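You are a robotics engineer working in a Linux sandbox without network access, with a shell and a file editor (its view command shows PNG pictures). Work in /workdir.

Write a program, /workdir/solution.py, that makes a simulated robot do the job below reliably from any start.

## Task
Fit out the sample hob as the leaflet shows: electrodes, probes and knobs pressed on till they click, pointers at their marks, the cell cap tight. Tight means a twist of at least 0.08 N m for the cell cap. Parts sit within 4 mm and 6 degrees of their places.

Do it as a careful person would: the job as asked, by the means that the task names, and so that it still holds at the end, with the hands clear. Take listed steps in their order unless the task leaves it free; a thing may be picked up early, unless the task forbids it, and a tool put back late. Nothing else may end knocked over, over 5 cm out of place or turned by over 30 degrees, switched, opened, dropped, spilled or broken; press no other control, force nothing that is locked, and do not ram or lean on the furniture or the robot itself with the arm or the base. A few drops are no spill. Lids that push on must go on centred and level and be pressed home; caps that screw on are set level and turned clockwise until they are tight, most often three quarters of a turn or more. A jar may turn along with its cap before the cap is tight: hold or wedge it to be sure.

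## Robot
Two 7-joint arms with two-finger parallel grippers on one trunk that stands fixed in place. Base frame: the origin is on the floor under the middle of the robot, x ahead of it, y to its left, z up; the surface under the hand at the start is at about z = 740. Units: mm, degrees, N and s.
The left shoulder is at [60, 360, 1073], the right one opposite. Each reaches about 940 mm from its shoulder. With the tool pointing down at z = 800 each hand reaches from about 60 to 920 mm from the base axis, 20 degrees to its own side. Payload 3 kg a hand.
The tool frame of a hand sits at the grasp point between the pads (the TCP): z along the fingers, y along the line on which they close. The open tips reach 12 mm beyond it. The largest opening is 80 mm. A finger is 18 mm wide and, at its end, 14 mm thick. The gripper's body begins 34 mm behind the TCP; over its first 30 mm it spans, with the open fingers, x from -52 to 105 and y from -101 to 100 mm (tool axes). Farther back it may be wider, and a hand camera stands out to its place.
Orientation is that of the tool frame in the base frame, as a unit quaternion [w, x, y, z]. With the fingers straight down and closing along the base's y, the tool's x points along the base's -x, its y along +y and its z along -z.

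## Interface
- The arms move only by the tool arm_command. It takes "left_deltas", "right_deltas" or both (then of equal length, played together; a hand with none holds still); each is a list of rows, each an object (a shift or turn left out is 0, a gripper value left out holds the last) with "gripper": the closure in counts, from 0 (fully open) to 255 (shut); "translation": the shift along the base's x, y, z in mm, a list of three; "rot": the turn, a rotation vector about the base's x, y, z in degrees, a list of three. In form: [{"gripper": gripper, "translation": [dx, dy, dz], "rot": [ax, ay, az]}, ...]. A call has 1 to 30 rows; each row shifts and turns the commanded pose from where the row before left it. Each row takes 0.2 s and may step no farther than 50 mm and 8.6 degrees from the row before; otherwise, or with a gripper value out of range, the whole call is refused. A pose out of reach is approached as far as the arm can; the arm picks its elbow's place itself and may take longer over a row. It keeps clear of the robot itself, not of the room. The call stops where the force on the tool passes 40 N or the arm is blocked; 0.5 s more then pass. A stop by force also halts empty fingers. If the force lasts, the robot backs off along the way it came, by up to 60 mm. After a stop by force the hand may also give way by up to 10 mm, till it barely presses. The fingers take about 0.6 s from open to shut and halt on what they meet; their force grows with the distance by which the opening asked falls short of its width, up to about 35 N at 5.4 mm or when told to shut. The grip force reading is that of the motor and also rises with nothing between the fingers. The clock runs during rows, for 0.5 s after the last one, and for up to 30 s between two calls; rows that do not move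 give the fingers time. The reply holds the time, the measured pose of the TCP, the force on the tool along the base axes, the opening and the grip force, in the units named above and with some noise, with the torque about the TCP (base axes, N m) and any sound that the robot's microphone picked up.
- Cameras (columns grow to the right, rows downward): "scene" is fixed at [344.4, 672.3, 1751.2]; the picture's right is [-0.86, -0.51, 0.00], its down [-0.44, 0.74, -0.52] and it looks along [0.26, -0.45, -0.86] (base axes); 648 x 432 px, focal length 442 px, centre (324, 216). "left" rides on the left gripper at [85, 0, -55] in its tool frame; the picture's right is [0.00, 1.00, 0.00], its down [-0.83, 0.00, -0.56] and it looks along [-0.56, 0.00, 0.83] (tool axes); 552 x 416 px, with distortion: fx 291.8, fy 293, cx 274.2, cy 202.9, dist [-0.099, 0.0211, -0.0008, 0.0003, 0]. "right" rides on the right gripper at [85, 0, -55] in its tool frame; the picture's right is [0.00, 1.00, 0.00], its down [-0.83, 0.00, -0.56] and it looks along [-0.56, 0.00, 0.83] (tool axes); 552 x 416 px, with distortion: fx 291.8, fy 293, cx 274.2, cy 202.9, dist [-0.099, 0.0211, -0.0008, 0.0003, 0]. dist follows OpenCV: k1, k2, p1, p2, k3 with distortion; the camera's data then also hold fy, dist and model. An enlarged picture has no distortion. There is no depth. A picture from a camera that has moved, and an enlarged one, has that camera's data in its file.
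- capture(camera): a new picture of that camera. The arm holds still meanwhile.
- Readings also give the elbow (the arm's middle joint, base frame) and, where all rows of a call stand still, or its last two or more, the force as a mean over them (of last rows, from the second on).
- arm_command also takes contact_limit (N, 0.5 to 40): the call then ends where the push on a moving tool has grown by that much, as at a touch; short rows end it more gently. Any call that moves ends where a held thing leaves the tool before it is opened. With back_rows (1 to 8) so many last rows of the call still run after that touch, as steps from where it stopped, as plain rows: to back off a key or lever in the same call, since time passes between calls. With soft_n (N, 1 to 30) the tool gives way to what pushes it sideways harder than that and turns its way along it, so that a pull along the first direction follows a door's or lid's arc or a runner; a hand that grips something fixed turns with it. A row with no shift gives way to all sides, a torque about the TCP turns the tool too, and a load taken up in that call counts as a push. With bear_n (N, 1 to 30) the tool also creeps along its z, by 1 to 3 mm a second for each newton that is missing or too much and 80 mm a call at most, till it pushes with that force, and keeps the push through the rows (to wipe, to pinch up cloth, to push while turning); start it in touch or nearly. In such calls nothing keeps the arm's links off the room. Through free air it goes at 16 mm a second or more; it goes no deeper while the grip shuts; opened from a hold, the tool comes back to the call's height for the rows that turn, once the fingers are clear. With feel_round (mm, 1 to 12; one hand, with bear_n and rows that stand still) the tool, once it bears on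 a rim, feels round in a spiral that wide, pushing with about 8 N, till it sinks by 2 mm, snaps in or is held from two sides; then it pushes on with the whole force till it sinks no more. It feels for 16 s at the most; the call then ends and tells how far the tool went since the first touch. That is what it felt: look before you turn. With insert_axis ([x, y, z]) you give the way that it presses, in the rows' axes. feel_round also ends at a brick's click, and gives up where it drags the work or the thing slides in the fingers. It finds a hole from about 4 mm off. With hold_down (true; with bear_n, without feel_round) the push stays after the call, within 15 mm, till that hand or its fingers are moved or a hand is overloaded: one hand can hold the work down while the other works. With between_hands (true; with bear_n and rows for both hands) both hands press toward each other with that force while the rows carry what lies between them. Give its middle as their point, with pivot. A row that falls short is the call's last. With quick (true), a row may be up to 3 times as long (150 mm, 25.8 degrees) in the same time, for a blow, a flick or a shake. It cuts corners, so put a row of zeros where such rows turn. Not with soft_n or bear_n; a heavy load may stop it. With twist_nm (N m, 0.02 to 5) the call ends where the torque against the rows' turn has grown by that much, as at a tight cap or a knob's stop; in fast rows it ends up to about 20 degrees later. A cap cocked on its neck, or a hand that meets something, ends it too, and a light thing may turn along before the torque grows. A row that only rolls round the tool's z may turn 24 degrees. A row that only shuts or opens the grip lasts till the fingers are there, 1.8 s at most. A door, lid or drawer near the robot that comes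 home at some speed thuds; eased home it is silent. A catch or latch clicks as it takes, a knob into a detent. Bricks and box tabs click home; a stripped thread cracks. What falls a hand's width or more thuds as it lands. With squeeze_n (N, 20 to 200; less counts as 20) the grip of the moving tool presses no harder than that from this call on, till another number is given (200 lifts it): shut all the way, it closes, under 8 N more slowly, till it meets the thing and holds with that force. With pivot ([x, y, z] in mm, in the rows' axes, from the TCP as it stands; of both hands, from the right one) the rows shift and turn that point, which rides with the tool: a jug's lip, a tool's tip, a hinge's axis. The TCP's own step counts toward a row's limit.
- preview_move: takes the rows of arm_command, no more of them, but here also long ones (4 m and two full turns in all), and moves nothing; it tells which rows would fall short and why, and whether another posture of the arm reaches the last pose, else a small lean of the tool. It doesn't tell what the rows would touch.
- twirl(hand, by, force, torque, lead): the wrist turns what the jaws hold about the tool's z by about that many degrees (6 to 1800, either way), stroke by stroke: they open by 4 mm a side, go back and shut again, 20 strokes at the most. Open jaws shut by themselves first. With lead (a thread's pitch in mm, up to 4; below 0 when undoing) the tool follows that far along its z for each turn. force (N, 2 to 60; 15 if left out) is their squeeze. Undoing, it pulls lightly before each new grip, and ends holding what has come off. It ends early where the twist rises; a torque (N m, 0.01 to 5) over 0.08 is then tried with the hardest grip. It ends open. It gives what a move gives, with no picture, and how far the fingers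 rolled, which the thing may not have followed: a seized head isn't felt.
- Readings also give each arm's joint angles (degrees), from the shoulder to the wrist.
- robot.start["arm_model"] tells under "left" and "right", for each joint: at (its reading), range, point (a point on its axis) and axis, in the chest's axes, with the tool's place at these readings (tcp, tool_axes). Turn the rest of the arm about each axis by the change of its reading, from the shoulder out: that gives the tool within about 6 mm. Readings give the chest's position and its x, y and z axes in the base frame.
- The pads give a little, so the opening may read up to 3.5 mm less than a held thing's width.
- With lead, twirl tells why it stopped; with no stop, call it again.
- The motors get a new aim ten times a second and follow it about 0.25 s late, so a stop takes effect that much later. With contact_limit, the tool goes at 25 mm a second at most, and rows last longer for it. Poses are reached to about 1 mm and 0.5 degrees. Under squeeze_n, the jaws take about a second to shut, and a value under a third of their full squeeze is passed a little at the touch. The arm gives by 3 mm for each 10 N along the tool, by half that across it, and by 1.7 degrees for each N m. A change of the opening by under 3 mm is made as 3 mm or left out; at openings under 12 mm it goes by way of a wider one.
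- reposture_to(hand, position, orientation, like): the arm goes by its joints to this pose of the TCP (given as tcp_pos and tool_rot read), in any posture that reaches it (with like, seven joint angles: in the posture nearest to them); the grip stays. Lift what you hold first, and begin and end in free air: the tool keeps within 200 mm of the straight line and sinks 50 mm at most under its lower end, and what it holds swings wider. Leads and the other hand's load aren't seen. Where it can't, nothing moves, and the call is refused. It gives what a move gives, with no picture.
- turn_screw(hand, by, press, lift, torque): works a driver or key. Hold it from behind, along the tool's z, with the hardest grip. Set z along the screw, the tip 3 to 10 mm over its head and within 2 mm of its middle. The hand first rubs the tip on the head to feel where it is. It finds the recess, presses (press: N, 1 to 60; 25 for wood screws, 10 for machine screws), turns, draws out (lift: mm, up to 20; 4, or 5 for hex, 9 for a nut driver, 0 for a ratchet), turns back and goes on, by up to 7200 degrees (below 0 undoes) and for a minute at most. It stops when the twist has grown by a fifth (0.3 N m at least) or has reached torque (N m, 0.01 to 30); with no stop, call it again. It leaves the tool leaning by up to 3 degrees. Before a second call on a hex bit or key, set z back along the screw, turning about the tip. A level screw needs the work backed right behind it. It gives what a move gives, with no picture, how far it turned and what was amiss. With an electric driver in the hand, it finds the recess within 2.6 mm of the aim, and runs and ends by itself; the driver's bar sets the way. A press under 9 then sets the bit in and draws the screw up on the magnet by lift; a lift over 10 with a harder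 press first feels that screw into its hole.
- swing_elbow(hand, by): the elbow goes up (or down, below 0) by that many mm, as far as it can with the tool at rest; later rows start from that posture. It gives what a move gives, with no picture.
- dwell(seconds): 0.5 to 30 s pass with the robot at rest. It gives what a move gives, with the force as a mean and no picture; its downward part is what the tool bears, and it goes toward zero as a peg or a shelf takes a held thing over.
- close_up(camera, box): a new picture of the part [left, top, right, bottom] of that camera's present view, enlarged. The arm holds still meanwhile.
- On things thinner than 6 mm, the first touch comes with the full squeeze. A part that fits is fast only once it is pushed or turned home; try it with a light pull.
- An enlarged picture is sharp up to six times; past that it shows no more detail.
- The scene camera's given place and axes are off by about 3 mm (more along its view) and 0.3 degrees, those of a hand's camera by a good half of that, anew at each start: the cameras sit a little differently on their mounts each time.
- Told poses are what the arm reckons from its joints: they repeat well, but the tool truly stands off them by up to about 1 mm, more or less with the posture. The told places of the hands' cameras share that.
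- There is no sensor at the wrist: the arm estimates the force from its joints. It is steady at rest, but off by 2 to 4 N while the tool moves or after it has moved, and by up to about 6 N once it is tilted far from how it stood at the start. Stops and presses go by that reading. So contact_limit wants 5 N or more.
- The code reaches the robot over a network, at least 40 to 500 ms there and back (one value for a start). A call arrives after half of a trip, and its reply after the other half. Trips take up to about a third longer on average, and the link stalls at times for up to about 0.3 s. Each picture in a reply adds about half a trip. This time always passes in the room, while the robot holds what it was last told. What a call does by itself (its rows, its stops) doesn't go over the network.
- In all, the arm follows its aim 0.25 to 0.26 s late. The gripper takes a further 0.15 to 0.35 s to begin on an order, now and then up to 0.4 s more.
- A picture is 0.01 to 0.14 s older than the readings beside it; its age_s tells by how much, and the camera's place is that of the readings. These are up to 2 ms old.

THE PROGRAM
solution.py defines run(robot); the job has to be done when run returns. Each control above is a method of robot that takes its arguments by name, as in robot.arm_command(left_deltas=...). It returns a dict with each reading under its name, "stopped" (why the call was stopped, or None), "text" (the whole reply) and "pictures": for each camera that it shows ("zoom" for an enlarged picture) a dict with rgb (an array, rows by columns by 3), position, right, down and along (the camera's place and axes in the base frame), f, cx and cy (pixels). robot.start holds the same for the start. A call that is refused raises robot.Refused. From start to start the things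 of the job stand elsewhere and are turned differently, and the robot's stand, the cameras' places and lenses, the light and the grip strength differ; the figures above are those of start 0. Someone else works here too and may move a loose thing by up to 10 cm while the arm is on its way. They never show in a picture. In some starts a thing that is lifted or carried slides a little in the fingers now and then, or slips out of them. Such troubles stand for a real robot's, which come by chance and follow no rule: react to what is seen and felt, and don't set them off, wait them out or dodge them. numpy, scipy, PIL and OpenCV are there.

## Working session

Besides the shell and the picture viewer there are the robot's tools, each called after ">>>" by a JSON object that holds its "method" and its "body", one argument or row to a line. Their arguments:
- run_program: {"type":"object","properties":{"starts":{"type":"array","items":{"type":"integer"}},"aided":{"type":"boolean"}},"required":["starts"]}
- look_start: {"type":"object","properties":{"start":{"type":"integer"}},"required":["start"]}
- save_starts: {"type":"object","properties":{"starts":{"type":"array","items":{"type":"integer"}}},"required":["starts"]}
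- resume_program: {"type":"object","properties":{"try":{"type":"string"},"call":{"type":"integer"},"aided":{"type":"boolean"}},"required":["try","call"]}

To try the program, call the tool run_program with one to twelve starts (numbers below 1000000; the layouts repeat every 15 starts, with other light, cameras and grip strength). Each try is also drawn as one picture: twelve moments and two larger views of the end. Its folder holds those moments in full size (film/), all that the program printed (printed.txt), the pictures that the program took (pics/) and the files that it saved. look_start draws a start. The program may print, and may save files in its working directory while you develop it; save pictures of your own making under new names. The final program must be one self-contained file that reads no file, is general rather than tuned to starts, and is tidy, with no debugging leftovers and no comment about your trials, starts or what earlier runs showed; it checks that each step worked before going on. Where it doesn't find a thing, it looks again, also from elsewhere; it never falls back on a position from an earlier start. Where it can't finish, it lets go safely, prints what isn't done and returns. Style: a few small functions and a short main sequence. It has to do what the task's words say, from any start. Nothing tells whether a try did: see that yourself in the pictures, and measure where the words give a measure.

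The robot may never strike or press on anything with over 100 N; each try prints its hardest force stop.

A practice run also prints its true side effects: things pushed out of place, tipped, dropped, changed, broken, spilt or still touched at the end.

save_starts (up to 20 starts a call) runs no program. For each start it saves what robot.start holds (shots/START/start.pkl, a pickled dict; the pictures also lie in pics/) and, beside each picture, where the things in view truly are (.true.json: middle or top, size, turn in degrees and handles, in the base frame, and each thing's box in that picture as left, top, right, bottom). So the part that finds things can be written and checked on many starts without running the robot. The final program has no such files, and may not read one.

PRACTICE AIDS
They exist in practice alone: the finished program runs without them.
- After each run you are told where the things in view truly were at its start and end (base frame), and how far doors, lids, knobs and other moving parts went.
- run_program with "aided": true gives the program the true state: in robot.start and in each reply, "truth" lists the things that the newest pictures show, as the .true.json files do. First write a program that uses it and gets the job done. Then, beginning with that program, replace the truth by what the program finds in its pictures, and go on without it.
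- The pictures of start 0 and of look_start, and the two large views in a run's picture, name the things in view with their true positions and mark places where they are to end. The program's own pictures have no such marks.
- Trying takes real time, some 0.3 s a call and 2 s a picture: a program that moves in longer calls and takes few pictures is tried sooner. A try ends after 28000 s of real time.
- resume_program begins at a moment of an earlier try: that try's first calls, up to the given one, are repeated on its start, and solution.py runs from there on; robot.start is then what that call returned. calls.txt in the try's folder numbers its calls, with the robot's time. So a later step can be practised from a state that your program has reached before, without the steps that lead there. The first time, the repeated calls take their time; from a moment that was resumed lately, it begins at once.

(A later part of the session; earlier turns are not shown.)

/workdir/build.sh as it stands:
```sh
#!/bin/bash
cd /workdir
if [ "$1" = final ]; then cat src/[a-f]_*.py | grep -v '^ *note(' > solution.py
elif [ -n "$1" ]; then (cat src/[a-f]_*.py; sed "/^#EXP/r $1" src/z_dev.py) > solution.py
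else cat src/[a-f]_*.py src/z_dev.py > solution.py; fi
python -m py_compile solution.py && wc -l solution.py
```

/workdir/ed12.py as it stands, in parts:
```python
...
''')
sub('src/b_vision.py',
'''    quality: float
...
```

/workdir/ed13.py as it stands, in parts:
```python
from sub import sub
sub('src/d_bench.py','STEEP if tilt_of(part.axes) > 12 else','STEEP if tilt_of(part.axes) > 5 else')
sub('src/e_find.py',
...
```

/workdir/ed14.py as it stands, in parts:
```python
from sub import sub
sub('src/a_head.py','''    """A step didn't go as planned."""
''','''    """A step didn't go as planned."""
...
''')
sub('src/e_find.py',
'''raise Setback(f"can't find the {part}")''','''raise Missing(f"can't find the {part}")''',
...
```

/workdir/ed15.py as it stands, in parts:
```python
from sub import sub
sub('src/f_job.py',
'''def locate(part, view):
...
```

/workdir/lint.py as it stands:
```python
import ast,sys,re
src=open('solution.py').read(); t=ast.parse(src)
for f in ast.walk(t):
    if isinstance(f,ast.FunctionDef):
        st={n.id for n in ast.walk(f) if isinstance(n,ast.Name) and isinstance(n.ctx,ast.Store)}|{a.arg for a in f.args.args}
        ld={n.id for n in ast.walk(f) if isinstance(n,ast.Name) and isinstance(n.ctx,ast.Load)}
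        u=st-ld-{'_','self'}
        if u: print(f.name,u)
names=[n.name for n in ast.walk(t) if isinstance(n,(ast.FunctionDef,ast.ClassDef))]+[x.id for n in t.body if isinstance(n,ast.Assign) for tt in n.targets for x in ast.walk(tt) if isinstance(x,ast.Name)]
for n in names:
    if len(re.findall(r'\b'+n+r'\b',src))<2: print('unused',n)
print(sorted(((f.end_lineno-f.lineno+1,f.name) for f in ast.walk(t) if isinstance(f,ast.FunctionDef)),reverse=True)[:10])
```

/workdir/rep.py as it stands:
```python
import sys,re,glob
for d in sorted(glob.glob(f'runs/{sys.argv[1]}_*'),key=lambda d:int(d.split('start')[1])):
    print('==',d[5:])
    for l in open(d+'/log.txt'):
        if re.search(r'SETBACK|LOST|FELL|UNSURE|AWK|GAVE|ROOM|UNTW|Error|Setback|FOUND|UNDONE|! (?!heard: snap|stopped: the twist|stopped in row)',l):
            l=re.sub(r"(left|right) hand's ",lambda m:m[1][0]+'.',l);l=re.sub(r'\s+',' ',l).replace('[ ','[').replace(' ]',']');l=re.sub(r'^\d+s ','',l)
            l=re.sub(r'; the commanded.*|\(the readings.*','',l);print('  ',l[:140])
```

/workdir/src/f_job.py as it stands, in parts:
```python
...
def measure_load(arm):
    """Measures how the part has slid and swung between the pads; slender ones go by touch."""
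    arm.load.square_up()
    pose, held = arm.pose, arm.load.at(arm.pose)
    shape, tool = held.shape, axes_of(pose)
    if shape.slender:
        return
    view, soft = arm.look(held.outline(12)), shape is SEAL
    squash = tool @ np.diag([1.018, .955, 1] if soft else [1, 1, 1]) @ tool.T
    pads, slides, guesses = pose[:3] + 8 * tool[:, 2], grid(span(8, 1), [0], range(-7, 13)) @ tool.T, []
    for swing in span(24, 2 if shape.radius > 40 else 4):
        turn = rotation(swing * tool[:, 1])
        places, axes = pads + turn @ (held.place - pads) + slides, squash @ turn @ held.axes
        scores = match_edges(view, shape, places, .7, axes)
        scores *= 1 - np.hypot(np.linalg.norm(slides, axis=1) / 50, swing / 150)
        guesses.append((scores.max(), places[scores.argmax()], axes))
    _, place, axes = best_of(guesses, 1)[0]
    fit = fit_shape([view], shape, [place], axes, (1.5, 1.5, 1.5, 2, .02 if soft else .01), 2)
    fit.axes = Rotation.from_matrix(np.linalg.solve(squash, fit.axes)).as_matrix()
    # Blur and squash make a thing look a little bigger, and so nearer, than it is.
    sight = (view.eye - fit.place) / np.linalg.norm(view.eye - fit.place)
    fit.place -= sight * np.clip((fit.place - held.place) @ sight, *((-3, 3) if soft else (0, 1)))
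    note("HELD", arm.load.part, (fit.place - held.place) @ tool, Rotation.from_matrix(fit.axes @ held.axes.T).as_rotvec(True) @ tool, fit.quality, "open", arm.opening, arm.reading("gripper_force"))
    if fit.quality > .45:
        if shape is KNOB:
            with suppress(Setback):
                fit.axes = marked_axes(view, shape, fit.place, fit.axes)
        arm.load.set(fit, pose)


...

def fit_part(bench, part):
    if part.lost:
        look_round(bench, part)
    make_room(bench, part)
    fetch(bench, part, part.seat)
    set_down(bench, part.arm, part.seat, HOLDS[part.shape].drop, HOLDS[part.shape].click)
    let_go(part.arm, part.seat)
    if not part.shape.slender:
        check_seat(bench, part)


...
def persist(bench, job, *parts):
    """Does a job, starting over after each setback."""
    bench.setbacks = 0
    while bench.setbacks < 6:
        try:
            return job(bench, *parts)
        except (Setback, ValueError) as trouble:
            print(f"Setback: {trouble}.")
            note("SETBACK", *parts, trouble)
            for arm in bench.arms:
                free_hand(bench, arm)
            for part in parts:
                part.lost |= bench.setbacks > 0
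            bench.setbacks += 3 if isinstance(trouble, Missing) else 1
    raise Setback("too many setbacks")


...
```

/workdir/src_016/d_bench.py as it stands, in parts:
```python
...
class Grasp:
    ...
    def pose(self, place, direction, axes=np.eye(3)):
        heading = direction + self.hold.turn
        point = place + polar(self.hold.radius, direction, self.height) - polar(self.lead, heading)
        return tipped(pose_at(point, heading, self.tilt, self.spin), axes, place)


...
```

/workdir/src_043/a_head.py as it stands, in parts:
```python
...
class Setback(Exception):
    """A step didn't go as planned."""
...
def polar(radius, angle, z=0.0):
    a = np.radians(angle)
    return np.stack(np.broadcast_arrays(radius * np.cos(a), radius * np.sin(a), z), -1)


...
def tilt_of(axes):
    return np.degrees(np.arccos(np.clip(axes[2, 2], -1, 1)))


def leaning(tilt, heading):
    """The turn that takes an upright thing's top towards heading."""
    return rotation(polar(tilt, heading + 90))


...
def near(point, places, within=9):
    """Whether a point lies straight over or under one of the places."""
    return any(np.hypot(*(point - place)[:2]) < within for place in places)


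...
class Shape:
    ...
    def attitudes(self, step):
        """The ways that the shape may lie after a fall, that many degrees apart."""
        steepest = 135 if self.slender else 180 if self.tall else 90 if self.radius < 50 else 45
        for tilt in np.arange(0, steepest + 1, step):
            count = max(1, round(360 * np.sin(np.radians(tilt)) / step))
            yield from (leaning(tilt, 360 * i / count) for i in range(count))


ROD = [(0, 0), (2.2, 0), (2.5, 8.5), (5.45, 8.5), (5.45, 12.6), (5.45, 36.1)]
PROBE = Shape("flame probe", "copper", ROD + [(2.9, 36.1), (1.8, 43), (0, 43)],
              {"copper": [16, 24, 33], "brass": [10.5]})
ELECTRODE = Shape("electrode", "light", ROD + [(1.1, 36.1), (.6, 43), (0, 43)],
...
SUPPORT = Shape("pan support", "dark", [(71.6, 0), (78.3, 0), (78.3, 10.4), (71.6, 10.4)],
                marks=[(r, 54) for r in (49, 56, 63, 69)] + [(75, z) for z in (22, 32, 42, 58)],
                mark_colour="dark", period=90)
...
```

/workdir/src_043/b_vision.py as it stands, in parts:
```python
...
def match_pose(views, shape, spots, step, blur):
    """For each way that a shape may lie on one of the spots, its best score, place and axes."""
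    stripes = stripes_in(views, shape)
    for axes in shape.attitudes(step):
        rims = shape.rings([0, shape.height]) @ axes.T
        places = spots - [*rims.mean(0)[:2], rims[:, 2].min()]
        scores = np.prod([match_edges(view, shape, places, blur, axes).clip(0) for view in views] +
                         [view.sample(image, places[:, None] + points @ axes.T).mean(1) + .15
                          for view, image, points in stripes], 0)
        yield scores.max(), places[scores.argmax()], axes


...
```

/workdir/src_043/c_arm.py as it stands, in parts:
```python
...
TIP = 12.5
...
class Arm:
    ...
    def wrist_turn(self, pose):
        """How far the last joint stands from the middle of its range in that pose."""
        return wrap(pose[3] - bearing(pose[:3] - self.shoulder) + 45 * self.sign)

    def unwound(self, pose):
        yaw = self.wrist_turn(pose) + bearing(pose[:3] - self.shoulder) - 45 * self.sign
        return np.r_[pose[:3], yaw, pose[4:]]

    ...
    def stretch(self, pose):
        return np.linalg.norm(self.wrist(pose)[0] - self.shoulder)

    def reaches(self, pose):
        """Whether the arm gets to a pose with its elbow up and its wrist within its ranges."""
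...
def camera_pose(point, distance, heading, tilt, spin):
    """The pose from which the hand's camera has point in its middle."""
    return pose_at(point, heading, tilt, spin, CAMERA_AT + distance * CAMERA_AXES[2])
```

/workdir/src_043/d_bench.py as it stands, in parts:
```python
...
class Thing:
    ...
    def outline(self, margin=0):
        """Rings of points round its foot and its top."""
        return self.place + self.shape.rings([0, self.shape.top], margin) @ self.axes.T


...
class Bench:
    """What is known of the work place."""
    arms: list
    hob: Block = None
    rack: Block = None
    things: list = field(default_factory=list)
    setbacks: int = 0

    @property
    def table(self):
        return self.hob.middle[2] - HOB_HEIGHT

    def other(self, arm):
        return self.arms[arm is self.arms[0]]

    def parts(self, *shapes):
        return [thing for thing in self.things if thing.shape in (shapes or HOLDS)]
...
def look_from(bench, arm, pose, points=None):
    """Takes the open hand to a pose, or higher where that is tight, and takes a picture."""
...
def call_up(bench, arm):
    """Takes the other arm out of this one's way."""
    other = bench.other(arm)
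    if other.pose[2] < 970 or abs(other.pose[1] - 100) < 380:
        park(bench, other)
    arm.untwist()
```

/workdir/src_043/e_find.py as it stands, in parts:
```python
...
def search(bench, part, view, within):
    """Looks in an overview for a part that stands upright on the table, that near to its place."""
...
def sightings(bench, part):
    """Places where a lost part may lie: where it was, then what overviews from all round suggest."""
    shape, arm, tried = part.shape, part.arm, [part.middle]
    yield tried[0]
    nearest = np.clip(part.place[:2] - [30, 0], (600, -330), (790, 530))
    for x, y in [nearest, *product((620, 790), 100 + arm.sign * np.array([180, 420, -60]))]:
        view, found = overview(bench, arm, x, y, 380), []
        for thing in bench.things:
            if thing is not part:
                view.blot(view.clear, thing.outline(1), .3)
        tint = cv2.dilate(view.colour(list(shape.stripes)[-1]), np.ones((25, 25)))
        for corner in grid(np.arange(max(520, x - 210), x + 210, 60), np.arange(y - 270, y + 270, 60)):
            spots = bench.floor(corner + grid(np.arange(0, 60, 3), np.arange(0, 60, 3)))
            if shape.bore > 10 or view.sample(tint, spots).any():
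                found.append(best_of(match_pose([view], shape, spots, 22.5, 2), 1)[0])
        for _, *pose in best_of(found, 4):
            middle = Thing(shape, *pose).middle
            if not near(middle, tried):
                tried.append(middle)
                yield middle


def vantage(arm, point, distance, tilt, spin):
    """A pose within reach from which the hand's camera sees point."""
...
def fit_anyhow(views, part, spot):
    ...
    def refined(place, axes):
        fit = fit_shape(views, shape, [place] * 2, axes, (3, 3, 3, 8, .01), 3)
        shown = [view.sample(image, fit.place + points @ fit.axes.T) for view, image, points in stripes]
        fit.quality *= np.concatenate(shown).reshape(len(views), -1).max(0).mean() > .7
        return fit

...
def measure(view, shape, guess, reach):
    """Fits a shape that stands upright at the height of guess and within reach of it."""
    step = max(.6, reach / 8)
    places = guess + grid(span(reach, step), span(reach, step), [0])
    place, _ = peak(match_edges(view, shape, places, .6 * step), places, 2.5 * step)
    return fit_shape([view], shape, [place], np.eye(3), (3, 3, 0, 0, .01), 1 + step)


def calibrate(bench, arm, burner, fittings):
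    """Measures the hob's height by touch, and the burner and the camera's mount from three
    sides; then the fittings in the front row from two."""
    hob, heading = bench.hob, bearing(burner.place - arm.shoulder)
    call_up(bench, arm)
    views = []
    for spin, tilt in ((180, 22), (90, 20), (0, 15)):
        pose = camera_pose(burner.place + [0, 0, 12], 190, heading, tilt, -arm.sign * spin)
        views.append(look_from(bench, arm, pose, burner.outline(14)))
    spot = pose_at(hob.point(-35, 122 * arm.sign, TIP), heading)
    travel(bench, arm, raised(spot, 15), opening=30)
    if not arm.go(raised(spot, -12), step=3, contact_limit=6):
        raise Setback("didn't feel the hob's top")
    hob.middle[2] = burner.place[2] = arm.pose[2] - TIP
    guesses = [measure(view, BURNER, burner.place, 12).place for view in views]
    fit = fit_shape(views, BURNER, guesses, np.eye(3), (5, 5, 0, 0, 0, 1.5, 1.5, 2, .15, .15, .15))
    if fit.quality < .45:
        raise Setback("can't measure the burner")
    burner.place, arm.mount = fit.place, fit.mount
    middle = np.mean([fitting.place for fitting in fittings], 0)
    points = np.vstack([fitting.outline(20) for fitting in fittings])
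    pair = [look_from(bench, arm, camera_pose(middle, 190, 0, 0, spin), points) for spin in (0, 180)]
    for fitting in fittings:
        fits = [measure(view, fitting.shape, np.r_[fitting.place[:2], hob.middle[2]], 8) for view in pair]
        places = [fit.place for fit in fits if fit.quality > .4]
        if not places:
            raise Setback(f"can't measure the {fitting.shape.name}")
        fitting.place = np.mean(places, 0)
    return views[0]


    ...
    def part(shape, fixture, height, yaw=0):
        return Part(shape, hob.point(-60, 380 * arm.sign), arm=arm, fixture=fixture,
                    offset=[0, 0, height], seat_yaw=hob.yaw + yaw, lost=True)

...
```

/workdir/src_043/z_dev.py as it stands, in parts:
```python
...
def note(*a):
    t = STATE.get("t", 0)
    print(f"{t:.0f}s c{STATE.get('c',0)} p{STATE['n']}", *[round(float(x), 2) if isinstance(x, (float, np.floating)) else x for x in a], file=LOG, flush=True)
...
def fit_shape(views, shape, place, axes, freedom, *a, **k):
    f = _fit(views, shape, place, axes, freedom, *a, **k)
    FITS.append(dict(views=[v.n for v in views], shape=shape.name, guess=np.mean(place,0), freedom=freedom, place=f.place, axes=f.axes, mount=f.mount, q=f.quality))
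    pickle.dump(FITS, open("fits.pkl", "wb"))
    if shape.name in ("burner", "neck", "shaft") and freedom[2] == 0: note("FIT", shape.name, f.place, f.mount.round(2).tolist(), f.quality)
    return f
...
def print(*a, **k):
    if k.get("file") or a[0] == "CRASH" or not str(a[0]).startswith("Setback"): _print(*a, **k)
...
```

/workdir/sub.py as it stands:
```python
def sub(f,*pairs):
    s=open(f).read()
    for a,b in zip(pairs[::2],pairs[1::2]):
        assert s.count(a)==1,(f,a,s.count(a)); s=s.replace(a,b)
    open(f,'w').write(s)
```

```bash
cd /workdir && cat > ed16.py <<'E'
from sub import sub
sub('src/a_head.py',
'''            yield from (leaning(tilt, 360 * i / count) for i in range(count))
''',
'''            yield from (leaning(tilt, 360 * i / count) for i in range(count))

    def credit(self, axes):
        """The weight of a match: a flat shape seldom stands on edge, but any edge looks like that."""
        return 1 if self.tall or tilt_of(axes) < 62 else .7
''')
sub('src/b_vision.py',
'yield scores.max(), places[scores.argmax()], axes','yield scores.max() * shape.credit(axes) ** 2, places[scores.argmax()], axes')
sub('src/d_bench.py',
'''    """What is known of the work place."""''','''    """What is known of the work place.  Once it is shaken by a setback, the hob may have moved."""''',
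'''    setbacks: int = 0
''','''    setbacks: int = 0
    shaken: bool = False
''')
sub('src/e_find.py',
'''            if thing is not part:
                view.blot''','''            if thing is not part and (thing.shape is not SUPPORT or shape.colour == SUPPORT.colour):
                view.blot''',
'''        fit.quality *= np.concatenate(shown).reshape(len(views), -1).max(0).mean() > .7
''','''        coloured = np.concatenate(shown).reshape(len(views), -1).max(0).mean() > .7
        fit.quality *= coloured * shape.credit(fit.axes)
''',
'''def calibrate(bench, arm, burner, fittings):
''','''def measure_fixtures(bench, arm, fixtures, slack=0):
    """Measures things on the hob from two opposite sides, and notes the new place of each one,
    and of all that is stacked on it, that is off by more than slack.  Returns whether it could."""
    middle = np.mean([fixture.place for fixture in fixtures], 0)
    points = np.vstack([fixture.outline(20) for fixture in fixtures])
    pair = [look_from(bench, arm, camera_pose(middle, 190, 0, 0, spin), points) for spin in (0, 180)]
    for fixture in fixtures:
        before = fixture.place
        first, second = (measure(view, fixture.shape, before, 8) for view in pair)
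        shift = (first.place + second.place) / 2 - before
        note("FIXT", fixture.shape.name, shift, first.place - second.place, first.quality, second.quality)
        if min(first.quality, second.quality) < .4 or not near(first.place, [second.place], 6):
            return False
        for thing in bench.things:
            if near(thing.place, [before], 30) and np.linalg.norm(shift) > slack:
                thing.place = thing.place + shift
    return True


def calibrate(bench, arm, burner, fittings):
''',
'''    hob.middle[2] = burner.place[2] = arm.pose[2] - TIP
''','''    for place in [hob.middle] + [thing.place for thing in [burner] + fittings]:
        place[2] = arm.pose[2] - TIP
''',
'''    middle = np.mean([fitting.place for fitting in fittings], 0)
    points = np.vstack([fitting.outline(20) for fitting in fittings])
    pair = [look_from(bench, arm, camera_pose(middle, 190, 0, 0, spin), points) for spin in (0, 180)]
    for fitting in fittings:
        fits = [measure(view, fitting.shape, np.r_[fitting.place[:2], hob.middle[2]], 8) for view in pair]
        places = [fit.place for fit in fits if fit.quality > .4]
        if not places:
            raise Setback(f"can't measure the {fitting.shape.name}")
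        fitting.place = np.mean(places, 0)
''','''    if not measure_fixtures(bench, arm, fittings):
        raise Setback("can't measure the front row of the hob")
''')
sub('src/f_job.py',
'''def fit_part(bench, part):
''','''def fit_part(bench, part):
    if bench.shaken:
        call_up(bench, part.arm)
        measure_fixtures(bench, part.arm, [part.fixture], slack=1)
''',
'''            bench.setbacks += 3 if isinstance(trouble, Missing) else 1
''','''            bench.setbacks += 3 if isinstance(trouble, Missing) else 1
            bench.shaken = True
''')
E
cp -r src src_044; python ed16.py && sed -i 's/if shape.name in ("burner", "neck", "shaft") and freedom\[2\] == 0/if shape.name == "burner" and len(freedom) > 6/' src/z_dev.py && ./build.sh; cat > t66.py <<'E'
import glob,re,numpy as np
D=[]
for f in sorted(glob.glob('runs/0[34][0-9]_start*/log.txt')):
    P=[np.array(m[2].split(),float) for l in open(f) if (m:=re.search(r"FIT (shaft|neck) \[(.*?)\]",l))]
    D+=[np.linalg.norm(a-b) for a,b in zip(P[::2],P[1::2])]
print(len(D),np.percentile(D,[50,90,99,100]))
E
python t66.py; sed -n 1,200p mock.py | cut -c1-150 | head -70
```

```text
1651 solution.py
270 [  0.55210095 149.02096951 151.62539371 153.10032658]
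import pickle,json,sys,time,glob
src=''.join(open(f).read() for f in sorted(glob.glob(__import__('os').environ.get('SRC','src')+'/[a-f]_*.py')))
exec(src)
np.set_printoptions(precision=0,suppress=True,linewidth=200)
VERB=len(sys.argv)>1
def note(*a):
    if a[0] in('PLAN',): OUT.append(f"{a[1].shape.name.split()[-1]}{a[1].arm.side[0]} c{a[3]:.0f} t{np.hypot(*a[4][4:]):.0f} y{wrap(a[4][3]):.0f}")
    elif a[0] in ('SETBACK','CAP','ROOM','AWKWARD'): OUT.append(' '.join(str(round(x) if isinstance(x,float) and np.isfinite(x) else x) for x in a))
class Mock:
    def __init__(s,start):
        s.Refused=KeyError;s.start=start;s.st={k:v for k,v in start.items() if k!='pictures'};s.t=0;s.calls=0;s.width=0
        s.st['left_gripper_force']=s.st['right_gripper_force']=30
    def arm_command(s,**k):
        side='left' if 'left_deltas' in k else 'right';s.calls+=1;s.t+=.7
        for r in k[side+'_deltas']:
            t=np.array(r.get('translation',[0,0,0]));w=np.array(r.get('rot',[0,0,0]))
            assert np.linalg.norm(t)<=50 and np.linalg.norm(w)<=8.6,(t,w)
            s.t+=max(.2,np.linalg.norm(t)/25 if 'contact_limit' in k else 0)+(1 if len(r)==1 else 0)
            s.st[side+'_tcp_pos']=np.array(s.st[side+'_tcp_pos'])+t
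            R=Rotation.from_rotvec(w,degrees=True)*Rotation.from_quat(np.roll(s.st[side+'_tool_rot'],-1));s.st[side+'_tool_rot']=np.roll(R.as_quat(),1
            if 'gripper' in r: s.st[side+'_opening']=max(s.width,80*(1-r['gripper']/255))
        return dict(s.st,stopped=None,text='snap')
    def twirl(s,**k): return dict(s.st,stopped='the twist at the wrist rose to the torque asked for',text='')
CAPS=[(944,345),(937,292),(950,295),(939,315),(939,380),(934,404),(940,393),(933,398),(944,413),(948,301),(937,300),(941,396),(938,284),(946,403),(955
NAMES={'centre cap':CENTRE_CAP,'drip pan':PAN,'burner crown':CROWN,'flame ring':RING,'pan support':SUPPORT,'knob seal':SEAL,'pointer knob':KNOB}
def survey(b):
    left,right=arms=b.arms
    b.hob,b.rack=Block(np.array([775,100,798.]),0,(125,215)),Block(np.array([588,100,744.]),0,(20,125))
    hob=b.hob;neck=Thing(NECK,hob.point(-90,0));c=np.array([588,100,744.])
    b.things+=[neck,Part(CELL,c,arm=left,fixture=neck,offset=[0,0,-26],slot=c),Part(CELL_CAP,np.r_[CAPS[S],740.],arm=left,fixture=neck,offset=[0,0,7])
    b.things+=[Thing(ROD_HOLDER if y else CELL_HOLDER,b.rack.point(0,y)) for y in (-95,-50,0,50,95)]
    T=json.load(open(f'shots/{S}/pics/000_scene.true.json'))['things']+[dict(name='pointer knob',centre=[600,-135,0],yaw=-80)]
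    for arm in arms:
        burner=Thing(BURNER,hob.point(35,122*arm.sign));shaft=Thing(SHAFT,hob.point(-90,75*arm.sign));b.things+=[burner,shaft]
        for sh,y,x in ((PROBE,50,-21.5),(ELECTRODE,95,21.5)):
            p=np.array([588,100+y*arm.sign,746.]);b.things.append(Part(sh,p,arm=arm,fixture=burner,offset=[x,0,2],slot=p))
        for part in list_burner_parts(hob,arm,burner,shaft):
            t=[t for t in T if NAMES.get(t['name']) is part.shape and (t['centre'][1]-100)*arm.sign>0][0]
            part.place=np.r_[t['centre'][:2],740.];part.axes=spun(t['yaw']+90+part.seat_yaw);part.lost=False;b.things.append(part)
        park(b,arm)
    return b
Arm.look=lambda s,p=None:None
def locate(*a): pass
def measure_load(*a): return 1
def check_seat(*a): pass
_pu=pick_up
def pick_up(bench,arm,part,plan):
    R.width=HOLDS[part.shape].width;_pu(bench,arm,part,plan);R.width=0
def one(s):
    global S,OUT,R
    S=s;OUT=[];R=Mock(pickle.load(open(f'shots/{S}/start.pkl','rb')));t=time.time()
    run(R)
    print(S,f'robot {R.t:.0f}s calls {R.calls} cpu {time.time()-t:.0f}s',' | '.join(o for o in OUT if VERB or o.startswith(('SET','ROOM','AWK')) or o[
from multiprocessing import Pool
with Pool(2) as p: p.map(one,list(map(int,sys.argv[1:])) if VERB else range(15),1)
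```

```bash
cd /workdir && sed -i "s#runs/0\[34\]\[0-9\]_start\*#runs/04[024]_start*#" t66.py && python t66.py; cat > x_nudge.py <<'E'
_fp = fit_part
RNG = np.random.default_rng(5)
def fit_part(bench, part):
    if not bench.setbacks:
        bench.shaken, by, at = True, polar(3.5, RNG.uniform(0, 360)), part.fixture.place
        for thing in bench.things:
            if near(thing.place, [at], 30): thing.place = thing.place + by
        note("NUDGE", part, by)
    _fp(bench, part)
E
./build.sh x_nudge.py
```

```text
108 [0.50990195 0.96407831 1.58822475 2.12132034]
1660 solution.py
```

>>> {"method": "run_program", "body": {
  "starts": [171,178],
  "aided": true
}}

```text
start 171: the program ran to its end; ended at 267 s after 142 calls; force stops 0; side effects: none; picture: runs/045_start171/film.png
truly, at the start (base frame, mm): drip pan middle [635.0, 454.0, 747.0], turned -88.0 degrees; burner crown middle [833.0, 626.0, 753.0], turned -124.0 degrees; flame ring middle [713.0, 629.0, 746.0], turned -91.0 degrees; centre cap middle [612.0, 277.0, 748.0], turned -80.0 degrees; pan support middle [827.0, 432.0, 769.0], turned -92.0 degrees; knob seal middle [616.0, 587.0, 743.0], turned -64.0 degrees; drip pan middle [676.0, -243.0, 747.0], turned -99.0 degrees; burner crown middle [835.0, -402.0, 753.0], turned -83.0 degrees; flame ring middle [706.0, -406.0, 746.0], turned -77.0 degrees; centre cap middle [559.0, -76.0, 748.0], turned -85.0 degrees; pan support middle [863.0, -247.0, 769.0], turned -94.0 degrees; knob seal middle [592.0, -391.0, 743.0], turned -70.0 degrees; igniter cell middle [588.0, 100.0, 769.0], turned -90.0 degrees; burner electrode middle [588.0, 195.0, 767.0], turned -90.0 degrees; flame probe middle [588.0, 150.0, 767.0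], turned -90.0 degrees; pointer knob middle [608.0, 343.0, 751.0], turned -69.0 degrees
truly, at the end (base frame, mm): drip pan middle [635.0, 454.0, 747.0], turned -88.0 degrees; burner crown middle [833.0, 626.0, 753.0], turned -124.0 degrees; flame ring middle [713.0, 629.0, 746.0], turned -91.0 degrees; centre cap middle [612.0, 277.0, 748.0], turned -80.0 degrees; pan support middle [827.0, 432.0, 769.0], turned -92.0 degrees; knob seal middle [616.0, 587.0, 743.0], turned -64.0 degrees; drip pan middle [676.0, -243.0, 747.0], turned -99.0 degrees; burner crown middle [835.0, -402.0, 753.0], turned -83.0 degrees; flame ring middle [706.0, -406.0, 746.0], turned -77.0 degrees; centre cap middle [559.0, -76.0, 748.0], turned -85.0 degrees; pan support middle [863.0, -247.0, 769.0], turned -94.0 degrees; knob seal middle [592.0, -391.0, 743.0], turned -70.0 degrees; igniter cell middle [587.0, 100.0, 769.0], turned -90.0 degrees; burner electrode middle [832.0, 222.0, 822.0], turned -100.0 degrees; flame probe middle [789.0, 222.0, 822.0], turned -50.0 degrees; pointer knob middle [608.0, 343.0, 751.0], turned -69.0 degrees
Not done: left hand's cell, right hand's flame probe, right hand's electrode, left hand's cell cap, left hand's drip pan, left hand's crown, left hand's centre cap, left hand's flame ring, left hand's pan support, left hand's knob seal, left hand's knob, right hand's drip pan, right hand's crown, right hand's centre cap, right hand's flame ring, right hand's pan support, right hand's knob seal, right hand's knob.

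start 178: the program ran to its end; ended at 290 s after 142 calls; force stops 0; side effects: none; picture: runs/045_start178/film.png
truly, at the start (base frame, mm): drip pan middle [645.0, 430.0, 747.0], turned -90.0 degrees; burner crown middle [871.0, 607.0, 753.0], turned -93.0 degrees; flame ring middle [696.0, 577.0, 746.0], turned -86.0 degrees; centre cap middle [604.0, 261.0, 748.0], turned -91.0 degrees; pan support middle [817.0, 428.0, 769.0], turned -95.0 degrees; knob seal middle [583.0, 565.0, 743.0], turned -71.0 degrees; drip pan middle [677.0, -235.0, 747.0], turned -90.0 degrees; burner crown middle [851.0, -417.0, 753.0], turned -74.0 degrees; flame ring middle [707.0, -381.0, 746.0], turned -84.0 degrees; centre cap middle [587.0, -70.0, 748.0], turned -101.0 degrees; pan support middle [868.0, -240.0, 769.0], turned -87.0 degrees; knob seal middle [563.0, -404.0, 743.0], turned -94.0 degrees; igniter cell middle [588.0, 100.0, 769.0], turned -90.0 degrees; burner electrode middle [588.0, 195.0, 767.0], turned -90.0 degrees; flame probe middle [588.0, 150.0, 767.0], turned -90.0 degrees; pointer knob middle [612.0, 309.0, 751.0], turned -90.0 degrees
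truly, at the end (base frame, mm): drip pan middle [645.0, 430.0, 747.0], turned -90.0 degrees; burner crown middle [871.0, 607.0, 753.0], turned -93.0 degrees; flame ring middle [696.0, 577.0, 746.0], turned -86.0 degrees; centre cap middle [604.0, 261.0, 748.0], turned -91.0 degrees; pan support middle [817.0, 428.0, 769.0], turned -95.0 degrees; knob seal middle [583.0, 565.0, 743.0], turned -71.0 degrees; drip pan middle [677.0, -235.0, 747.0], turned -90.0 degrees; burner crown middle [851.0, -417.0, 753.0], turned -74.0 degrees; flame ring middle [707.0, -381.0, 746.0], turned -84.0 degrees; centre cap middle [587.0, -70.0, 748.0], turned -101.0 degrees; pan support middle [868.0, -240.0, 769.0], turned -87.0 degrees; knob seal middle [563.0, -404.0, 743.0], turned -94.0 degrees; igniter cell middle [587.0, 100.0, 769.0], turned -80.0 degrees; burner electrode middle [832.0, 222.0, 822.0], turned -100.0 degrees; flame probe middle [789.0, 222.0, 822.0], turned -51.0 degrees; pointer knob middle [612.0, 309.0, 751.0], turned -90.0 degrees
Not done: left hand's cell, right hand's flame probe, right hand's electrode, left hand's cell cap, left hand's drip pan, left hand's crown, left hand's centre cap, left hand's flame ring, left hand's pan support, left hand's knob seal, left hand's knob, right hand's drip pan, right hand's crown, right hand's centre cap, right hand's flame ring, right hand's pan support, right hand's knob seal, right hand's knob.
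```

```bash
cd /workdir && sq() { sed -E "s/left hand's /l./g; s/right hand's /r./g; s/  +/ /g; s/\[ /[/g; s/ \]/]/g; s/^[0-9]+s //" | cut -c1-150; }; for s in 171 178; do grep -E "FIXT|NUDGE|SETB|!" runs/045_start$s/log.txt | sq | head -20; done; awk '$1>=80 && $1<=100' runs/045_start171/moves.txt | cut -c1-120
```

```text
c21 p8 FIXT shaft [-0.8 -2.1 0.] [0.5 0.1 0.] 0.74 0.78
c34 p13 FIXT shaft [-0.4 -1.5 0.] [0.4 -0.4 0.] 0.83 0.87
c34 p13 FIXT neck [-0.3 -1.8 0.] [0.1 -0.3 -0.] 0.66 0.67
c55 p17 NUDGE l.flame probe [1.2 -3.3 0.]
c59 p19 FIXT burner [-1.6 3.4 0.] [0.2 -0.2 0.] 0.74 0.73
c69 p20 ! heard: snap
c71 p20 NUDGE l.electrode [1.2 -3.3 0.]
c75 p22 FIXT burner [-1.3 3.2 0.] [0.1 0.1 0.] 0.71 0.73
c85 p23 ! heard: snap
c87 p23 NUDGE r.flame probe [-3.5 -0.3 0.]
c91 p24 ! right hand out of reach, approached as far as the arm can: row 7 (row 7: the arm is stretched; short by 3.0 mm and 3.0 degrees)
c91 p24 SETBACK r.flame probe a pose was out of reach
c97 p24 ! right hand out of reach, approached as far as the arm can: row 3 (row 3: the arm is stretched; short by 8.0 mm and 0.0 degrees)
c100 p25 ! right hand out of reach, approached as far as the arm can: row 7 (row 7: the arm is stretched; short by 3.0 mm and 3.0 degrees)
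c100 p25 SETBACK r.flame probe a pose was out of reach
c107 p25 ! right hand out of reach, approached as far as the arm can: row 1 (row 1: the arm is stretched; short by 6.0 mm and 6.0 degrees)
c107 p25 SETBACK r.flame probe a pose was out of reach
c113 p25 ! right hand out of reach, approached as far as the arm can: row 2 (row 2: the arm is stretched; short by 8.0 mm and 0.0 degrees)
c116 p26 ! right hand out of reach, approached as far as the arm can: row 7 (row 7: the arm is stretched; short by 4.0 mm and 7.0 degrees)
c116 p26 SETBACK r.flame probe a pose was out of reach
c21 p8 FIXT shaft [-3. 0.1 0.] [1.1 0.5 -0.] 0.8 0.78
c34 p13 FIXT shaft [-2.4 0.5 -0.] [0.5 0.2 0.] 0.8 0.82
c34 p13 FIXT neck [-2.1 0. 0.] [-0. 0.5 -0.] 0.7 0.69
c55 p17 NUDGE l.flame probe [1.2 -3.3 0.]
c59 p19 FIXT burner [-1.3 3. -0.] [0.6 0.7 0.] 0.69 0.72
c69 p20 ! heard: snap
c71 p20 NUDGE l.electrode [1.2 -3.3 0.]
c75 p22 FIXT burner [-1.2 3.3 0.] [0.1 0.6 0.] 0.69 0.72
c85 p23 ! heard: snap
c87 p23 NUDGE r.flame probe [-3.5 -0.3 0.]
c91 p24 ! right hand out of reach, approached as far as the arm can: row 7 (row 7: the arm is stretched; short by 3.0 mm and 3.0 degrees)
c91 p24 SETBACK r.flame probe a pose was out of reach
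c97 p24 ! right hand out of reach, approached as far as the arm can: row 3 (row 3: the arm is stretched; short by 8.0 mm and 0.0 degrees)
c100 p25 ! right hand out of reach, approached as far as the arm can: row 7 (row 7: the arm is stretched; short by 3.0 mm and 3.0 degrees)
c100 p25 SETBACK r.flame probe a pose was out of reach
c107 p25 ! right hand out of reach, approached as far as the arm can: row 1 (row 1: the arm is stretched; short by 6.0 mm and 6.0 degrees)
c107 p25 SETBACK r.flame probe a pose was out of reach
c113 p25 ! right hand out of reach, approached as far as the arm can: row 3 (row 3: the arm is stretched; short by 16.0 mm and 0.0 degrees)
c116 p26 ! right hand out of reach, approached as far as the arm can: row 7 (row 7: the arm is stretched; short by 4.0 mm and 7.0 degrees)
c116 p26 SETBACK r.flame probe a pose was out of reach
80 174 arm_com left 1  [588.  195.1 780.6] [0.1 1.9 2.7] 10.1 23.6 [   7   31    9  125  -11   25 -140] 
81 175 arm_com left 2  [587.3 194.6 800.3] [1.5 0.4 0.2] 10.1 23.8 [   8   28    9  126   -9   27 -142] 
82 179 arm_com left 12  [831.9 222.8 858.8] [1.5 0.  0.5] 10.1 24.3 [   4   60   11   56  -10   64 -161] 
83 180 arm_com left 1  [831.1 222.1 850.6] [0.1 0.2 1.3] 10.1 24.3 [   4   61   11   56  -10   64 -162] 
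84 182 arm_com left 13 6 [831.7 222.  835.9] [0.  1.7 2.7] 10.1 23.9 [   4   63   10   55  -11   63 -161] STOP
85 186 arm_com left 30 20 [831.9 222.  834.1] [-1.4  0.9  4.4] 10.1 23.5 [   4   63   11   55  -11   63 -161] STOP
86 187 arm_com left 1  [831.9 221.9 834. ] [2.  0.6 0.4] 20.1 0.0 [   4   63   10   55  -11   63 -161] 
87 188 arm_com left 2  [831.8 221.7 863.3] [ 2.3  2.8 -0.2] 20.1 0.0 [   4   60   11   56  -11   65 -161] 
88 191 arm_com left 11  [619.  559.6 980. ] [ 1.  -0.1 -0.2] 20.1 0.0 [ -24   14    5  115   -1   52 -165] 
89 198 arm_com right 26  [782.9 -21.7 900.9] [-0.4  0.2  0. ] 80.0 0.0 [ 35  65 -24  43  22  75  19] 
91 200 arm_com right 28  [792.  -23.4 900.6] [ 0.4 -1.1 -0.2] 80.0 0.1 [ 28  72 -10  28   9  80 -22] 
92 202 arm_com left 3  [619.3 559.7 980.4] [0.4 1.5 0.3] 20.1 0.0 [ -24   14    4  115   -1   52 -165] 
93 203 arm_com left 1  [619.3 559.7 980.4] [0.4 1.5 0.3] 32.1 0.1 [ -24   14    4  115   -1   52 -165] 
94 204 arm_com left 1  [619.5 559.9 994.9] [0.1 0.8 0.7] 32.1 0.1 [ -24   12    5  114   -1   54 -165] 
95 205 arm_com right 3  [792.1 -23.3 900.8] [ 0.5 -0.8  0.2] 80.0 0.0 [ 27  72 -10  28   9  81 -22] 
96 206 arm_com right 1  [792.1 -23.3 900.9] [ 0.4 -0.9  0.2] 80.0 0.1 [ 27  72 -10  28   9  81 -22] 
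97 208 arm_com right 3  [789.9 -24.  937.8] [-0.7  0.5  0.1] 80.0 0.1 [ 26  68  -4  30   3  82 -21] 
98 210 arm_com right 9  [784.5 -21.5 899.9] [-1.1 -0.6  0.2] 80.0 0.1 [29 64 -8 44  8 73 23] 
100 212 arm_com right 28  [793.9 -23.1 900. ] [1.2 0.5 0.9] 80.0 0.1 [ 25  73  -3  25   3  81 -21] 
```

```bash
cd /workdir && cat > ed17.py <<'E'
from sub import sub
sub('src/e_find.py',
'''    """Measures things on the hob from two opposite sides, and notes the new place of each one,
    and of all that is stacked on it, that is off by more than slack.  Returns whether it could."""
    middle = np.mean([fixture.place for fixture in fixtures], 0)
    points = np.vstack([fixture.outline(20) for fixture in fixtures])
    pair = [look_from(bench, arm, camera_pose(middle, 190, 0, 0, spin), points) for spin in (0, 180)]
''','''    """Measures things on the hob from two opposite sides.  Where one is off by more than slack,
    notes its new place and that of all that is stacked on it."""
    middle = np.mean([fixture.place for fixture in fixtures], 0)
    points = np.vstack([fixture.outline(20) for fixture in fixtures])
    tilt = 0 if fixtures[0].shape.small else 15
    pair = [look_from(bench, arm, vantage(arm, middle, 190, tilt, spin), points) for spin in (0, 180)]
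''',
'''            return False
        for thing in bench.things:''','''            raise Setback(f"can't measure the {fixture.shape.name}")
        for thing in bench.things:''',
'''                thing.place = thing.place + shift
    return True
''','''                thing.place = thing.place + shift
''',
'''    if not measure_fixtures(bench, arm, fittings):
        raise Setback("can't measure the front row of the hob")
''','''    measure_fixtures(bench, arm, fittings)
''')
sub('src/f_job.py',
'''        measure_fixtures(bench, part.arm, [part.fixture], slack=1)
''','''        with suppress(Setback):
            measure_fixtures(bench, part.arm, [part.fixture], slack=1)
''')
E
python ed17.py && ./build.sh x_nudge.py && cat > t67.py <<'E'
from off import *
class R: start={}
for side,pts in (('left',[(810,222,798),(810,222,803),(685,137,798),(685,175,798),(685,100,798)]),('right',[(810,-22,798),(685,25,798)])):
    arm=Arm(R,side)
    for p in pts:
        for spin in (0,180):
            q=vantage(arm,np.array(p,float),190,15*(p[0]>700),spin); print(side,p,spin,arm.unwound(q),round(arm.stretch(q)),round(arm.wrist_turn(q)),arm.reaches(q))
E
python t67.py
```

```text
1660 solution.py
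left (810, 222, 798) 0 [763.3 230.6 891.  -10.4  14.8  -2.7] 577 45 True
left (810, 222, 798) 180 [ 804.7  223.   902.3 -190.4   14.8   -2.7] 619 -135 True
left (810, 222, 803) 0 [763.3 230.6 896.  -10.4  14.8  -2.7] 577 45 True
left (810, 222, 803) 180 [ 804.7  223.   907.3 -190.4   14.8   -2.7] 619 -135 True
left (685, 137, 798) 0 [664.5 144.3 900.1 -19.6   0.   -0. ] 555 45 True
left (685, 137, 798) 180 [ 705.5  129.7  900.1 -199.6    0.    -0. ] 598 -135 True
left (685, 175, 798) 0 [664.1 181.2 900.1 -16.5   0.   -0. ] 543 45 True
left (685, 175, 798) 180 [ 705.9  168.8  900.1 -196.5    0.    -0. ] 587 -135 True
left (685, 100, 798) 0 [664.9 108.4 900.1 -22.6   0.   -0. ] 568 45 True
left (685, 100, 798) 180 [ 705.1   91.6  900.1 -202.6    0.    -0. ] 612 -135 True
right (810, -22, 798) 0 [766.7 -41.5 891.   24.3  13.7   6.2] 637 -45 True
right (810, -22, 798) 180 [805.1 -24.2 902.3 204.3  13.7   6.2] 679 135 True
right (685, 25, 798) 0 [666.5  13.6 900.1  31.6   0.    0. ] 625 -45 True
right (685, 25, 798) 180 [703.5  36.4 900.1 211.6   0.    0. ] 669 135 True
```

>>> {"method": "run_program", "body": {
  "starts": [171,178],
  "aided": true
}}

```text
start 171: the program ran to its end; ended at 992 s after 458 calls; force stops 0; side effects: none; picture: runs/046_start171/film.png
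truly, at the start (base frame, mm): drip pan middle [635.0, 454.0, 747.0], turned -88.0 degrees; burner crown middle [833.0, 626.0, 753.0], turned -124.0 degrees; flame ring middle [713.0, 629.0, 746.0], turned -91.0 degrees; centre cap middle [612.0, 277.0, 748.0], turned -80.0 degrees; pan support middle [827.0, 432.0, 769.0], turned -92.0 degrees; knob seal middle [616.0, 587.0, 743.0], turned -64.0 degrees; drip pan middle [676.0, -243.0, 747.0], turned -99.0 degrees; burner crown middle [835.0, -402.0, 753.0], turned -83.0 degrees; flame ring middle [706.0, -406.0, 746.0], turned -77.0 degrees; centre cap middle [559.0, -76.0, 748.0], turned -85.0 degrees; pan support middle [863.0, -247.0, 769.0], turned -94.0 degrees; knob seal middle [592.0, -391.0, 743.0], turned -70.0 degrees; igniter cell middle [588.0, 100.0, 769.0], turned -90.0 degrees; burner electrode middle [588.0, 195.0, 767.0], turned -90.0 degrees; flame probe middle [588.0, 150.0, 767.0], turned -90.0 degrees; pointer knob middle [608.0, 343.0, 751.0], turned -69.0 degrees
truly, at the end (base frame, mm): drip pan middle [809.0, 222.0, 805.0], turned -86.0 degrees; burner crown middle [811.0, 221.0, 816.0], turned -123.0 degrees; flame ring middle [812.0, 221.0, 828.0], turned -121.0 degrees; centre cap middle [811.0, 222.0, 828.0], turned -80.0 degrees; pan support middle [809.0, 222.0, 827.0], turned -90.0 degrees; knob seal middle [685.0, 175.0, 801.0], turned 41.0 degrees; drip pan middle [809.0, -23.0, 805.0], turned -121.0 degrees; burner crown middle [810.0, -22.0, 816.0], turned -78.0 degrees; flame ring middle [810.0, -22.0, 828.0], turned -103.0 degrees; centre cap middle [810.0, -22.0, 828.0], turned -89.0 degrees; pan support middle [810.0, -24.0, 827.0], turned -90.0 degrees; knob seal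 middle [685.0, 25.0, 801.0], turned -38.0 degrees; igniter cell middle [685.0, 100.0, 797.0], turned -67.0 degrees; burner electrode middle [832.0, 222.0, 822.0], turned -101.0 degrees; flame probe middle [789.0, 222.0, 822.0], turned -49.0 degrees; pointer knob middle [685.0, 175.0, 817.0], turned -90.0 degrees
The hob is fitted out.

start 178: the program ran to its end; ended at 1101 s after 475 calls; force stops 0; side effects: none; picture: runs/046_start178/film.png
truly, at the start (base frame, mm): drip pan middle [645.0, 430.0, 747.0], turned -90.0 degrees; burner crown middle [871.0, 607.0, 753.0], turned -93.0 degrees; flame ring middle [696.0, 577.0, 746.0], turned -86.0 degrees; centre cap middle [604.0, 261.0, 748.0], turned -91.0 degrees; pan support middle [817.0, 428.0, 769.0], turned -95.0 degrees; knob seal middle [583.0, 565.0, 743.0], turned -71.0 degrees; drip pan middle [677.0, -235.0, 747.0], turned -90.0 degrees; burner crown middle [851.0, -417.0, 753.0], turned -74.0 degrees; flame ring middle [707.0, -381.0, 746.0], turned -84.0 degrees; centre cap middle [587.0, -70.0, 748.0], turned -101.0 degrees; pan support middle [868.0, -240.0, 769.0], turned -87.0 degrees; knob seal middle [563.0, -404.0, 743.0], turned -94.0 degrees; igniter cell middle [588.0, 100.0, 769.0], turned -90.0 degrees; burner electrode middle [588.0, 195.0, 767.0], turned -90.0 degrees; flame probe middle [588.0, 150.0, 767.0], turned -90.0 degrees; pointer knob middle [612.0, 309.0, 751.0], turned -90.0 degrees
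truly, at the end (base frame, mm): drip pan middle [811.0, 223.0, 805.0], turned -87.0 degrees; burner crown middle [811.0, 222.0, 816.0], turned -93.0 degrees; flame ring middle [810.0, 222.0, 828.0], turned -45.0 degrees; centre cap middle [811.0, 222.0, 828.0], turned -91.0 degrees; pan support middle [811.0, 223.0, 827.0], turned -90.0 degrees; knob seal middle [685.0, 175.0, 801.0], turned -71.0 degrees; drip pan middle [811.0, -23.0, 805.0], turned -109.0 degrees; burner crown middle [810.0, -21.0, 816.0], turned -74.0 degrees; flame ring middle [810.0, -21.0, 828.0], turned -108.0 degrees; centre cap middle [810.0, -22.0, 828.0], turned -109.0 degrees; pan support middle [811.0, -24.0, 827.0], turned -90.0 degrees; igniter cell middle [686.0, 100.0, 797.0], turned -61.0 degrees; burner electrode middle [832.0, 222.0, 822.0], turned -100.0 degrees; flame probe middle [789.0, 222.0, 822.0], turned -49.0 degrees; pointer knob middle [685.0, 175.0, 817.0], turned -90.0 degrees; burner electrode middle [832.0, -22.0, 822.0], turned -105.0 degrees
The hob is fitted out.
```

```bash
cd /workdir; cat > t68.py <<'E'
import re,sys,numpy as np
for s in (171,178):
    by=None; out=[]
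    for l in open(f'runs/046_start{s}/log.txt'):
        if m:=re.search(r"NUDGE (\w)\w+ hand's (.*?) \[(.*?)\]",l): by=np.array(m[3].split(),float); n=m[1]+'.'+m[2]
        elif (m:=re.search(r"FIXT (.*?) \[(.*?)\] \[(.*?)\] (.*)",l)) and by is not None:
            r=np.array(m[2].split(),float)+by; d=np.array(m[3].split(),float)
            out.append(f"{n:14s}{m[1]:9s} res {r[0]:4.1f} {r[1]:4.1f} dis {np.linalg.norm(d):.1f} q {m[4]}"); by=0*by
    print(s); print('\n'.join(out))
E
python t68.py | cut -c1-70 | pr -2 -t -w 140; python rep.py 046 | grep -v -E "rolled: 8[89]|strokes: 7" | cut -c1-130; grep -E "EXAM" runs/046*/log.txt | cut -c1-150; grep -c DOWN runs/046*/log.txt
```

```text
171								      178
l.flame probe burner	res  0.2  0.1 dis 0.6 q 0.73 0.79	      l.flame probe burner    res  0.0	0.2 dis 0.5 q 0.74 0.74
l.electrode   burner	res -0.1  0.0 dis 0.4 q 0.68 0.8	      l.electrode   burner    res  0.0 -0.1 dis 0.2 q 0.66 0.76
r.flame probe burner	res -0.1  0.0 dis 0.3 q 0.71 0.74	      r.flame probe burner    res  0.5 -0.1 dis 1.0 q 0.71 0.79
r.electrode   burner	res -0.1  0.1 dis 0.1 q 0.67 0.73	      r.electrode   burner    res  0.1	0.0 dis 1.8 q 0.7 0.77
r.drip pan    burner	res  0.2  0.1 dis 0.4 q 0.64 0.67	      r.drip pan    burner    res -0.2 -0.2 dis 1.2 q 0.69 0.73
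r.centre cap  burner	res -0.1  0.0 dis 0.5 q 0.61 0.65	      r.centre cap  burner    res  0.1	0.3 dis 1.5 q 0.64 0.69
l.drip pan    burner	res -0.1  0.1 dis 0.6 q 0.66 0.78	      l.drip pan    burner    res  0.5 -0.2 dis 0.4 q 0.66 0.71
l.drip pan    burner	res  0.2 -0.1 dis 0.3 q 0.68 0.75	      l.centre cap  burner    res -0.4 -0.1 dis 0.3 q 0.6 0.68
l.centre cap  burner	res  0.0 -0.1 dis 0.3 q 0.62 0.7	      l.crown	    burner    res  0.1	0.2 dis 0.4 q 0.49 0.55
l.crown	      burner	res  0.1 -0.2 dis 0.1 q 0.52 0.58	      r.crown	    burner    res  0.5 -0.1 dis 2.4 q 0.45 0.47
r.crown	      burner	res  0.0  0.1 dis 0.2 q 0.45 0.53	      r.flame ring  crown     res  0.6	0.5 dis 2.1 q 0.69 0.75
r.flame ring  crown	res -0.2  0.0 dis 0.1 q 0.73 0.75	      l.flame ring  crown     res  0.1 -0.2 dis 0.5 q 0.73 0.79
l.flame ring  crown	res  0.1  0.3 dis 0.7 q 0.71 0.8	      l.flame ring  crown     res  0.0 -0.1 dis 0.6 q 0.74 0.78
l.pan support drip pan	res -0.7  0.0 dis 0.4 q 0.58 0.55	      l.pan support drip pan  res -0.4	0.5 dis 0.4 q 0.58 0.55
r.pan support drip pan	res  0.1 -0.1 dis 0.6 q 0.52 0.54	      r.pan support drip pan  res  0.1 -1.7 dis 2.3 q 0.5 0.58
l.cell	      neck	res  0.5 -0.2 dis 1.1 q 0.57 0.47	      l.cell	    neck      res  0.5	0.0 dis 1.0 q 0.56 0.43
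l.cell cap    neck	res -0.5  0.3 dis 0.4 q 0.51 0.5	      l.cell cap    neck      res -0.4	0.1 dis 0.5 q 0.49 0.52
l.knob seal   shaft	res -0.1 -0.1 dis 0.7 q 0.78 0.77	      l.knob seal   shaft     res  0.4 -0.5 dis 0.8 q 0.8 0.77
r.knob seal   shaft	res  0.1  0.5 dis 0.8 q 0.74 0.7	      r.knob seal   shaft     res  0.7	0.0 dis 2.9 q 0.78 0.65
r.knob	      shaft	res -0.6 -0.2 dis 0.1 q 0.52 0.46	      r.knob	    shaft     res -0.2	0.2 dis 2.7 q 0.57 0.54
l.knob	      shaft	res  0.1 -0.2 dis 0.9 q 0.63 0.63	      l.knob	    shaft     res -0.4	0.3 dis 1.0 q 0.58 0.59
== 046_start171
   c168 p44 SETBACK l.drip pan the fingers didn't close on the l.drip pan 
== 046_start178
   c182 p49 ROOM l.centre cap 46.25 ["l.knob"] [np.float64(20.74700549391154)] 
   c277 p76 SETBACK l.flame ring stopped in row 2 (left hand): the held thing left the tool
   c278 p76 FELL l.flame ring [693.8 578. 761.3] 
   c289 p79 UNTWIST [-127.7 17.1 112.7 131.7 -14.3 22.3 -181.8] 
runs/046_start171/log.txt:390s c184 p49 EXAM left hand's drip pan [635.5 453.8 747.2] [671.8 436.6 739.8] 0.17 0.7
runs/046_start178/log.txt:656s c295 p81 EXAM left hand's flame ring [693.8 578.  746.6] [694.4 577.5 739.9] 0.32 0.93
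runs/046_start171/log.txt:21
runs/046_start178/log.txt:21
```

```bash
cd /workdir && rm -rf src_047 && cp -r src src_047 && ./build.sh final && python lint.py && awk 'length>110{print FNR": "length}' solution.py; ./build.sh
```

```text
1588 solution.py
unused run
unused __post_init__
unused __str__
[(38, 'survey'), (31, 'push_into_reach'), (30, 'fit_shape'), (27, 'stand_aside'), (27, 'measure_load'), (26, 'track_down'), (22, 'calibrate'), (21, 'fit_anyhow'), (20, 'visible_rims'), (20, 'sightings')]
1651 solution.py
```

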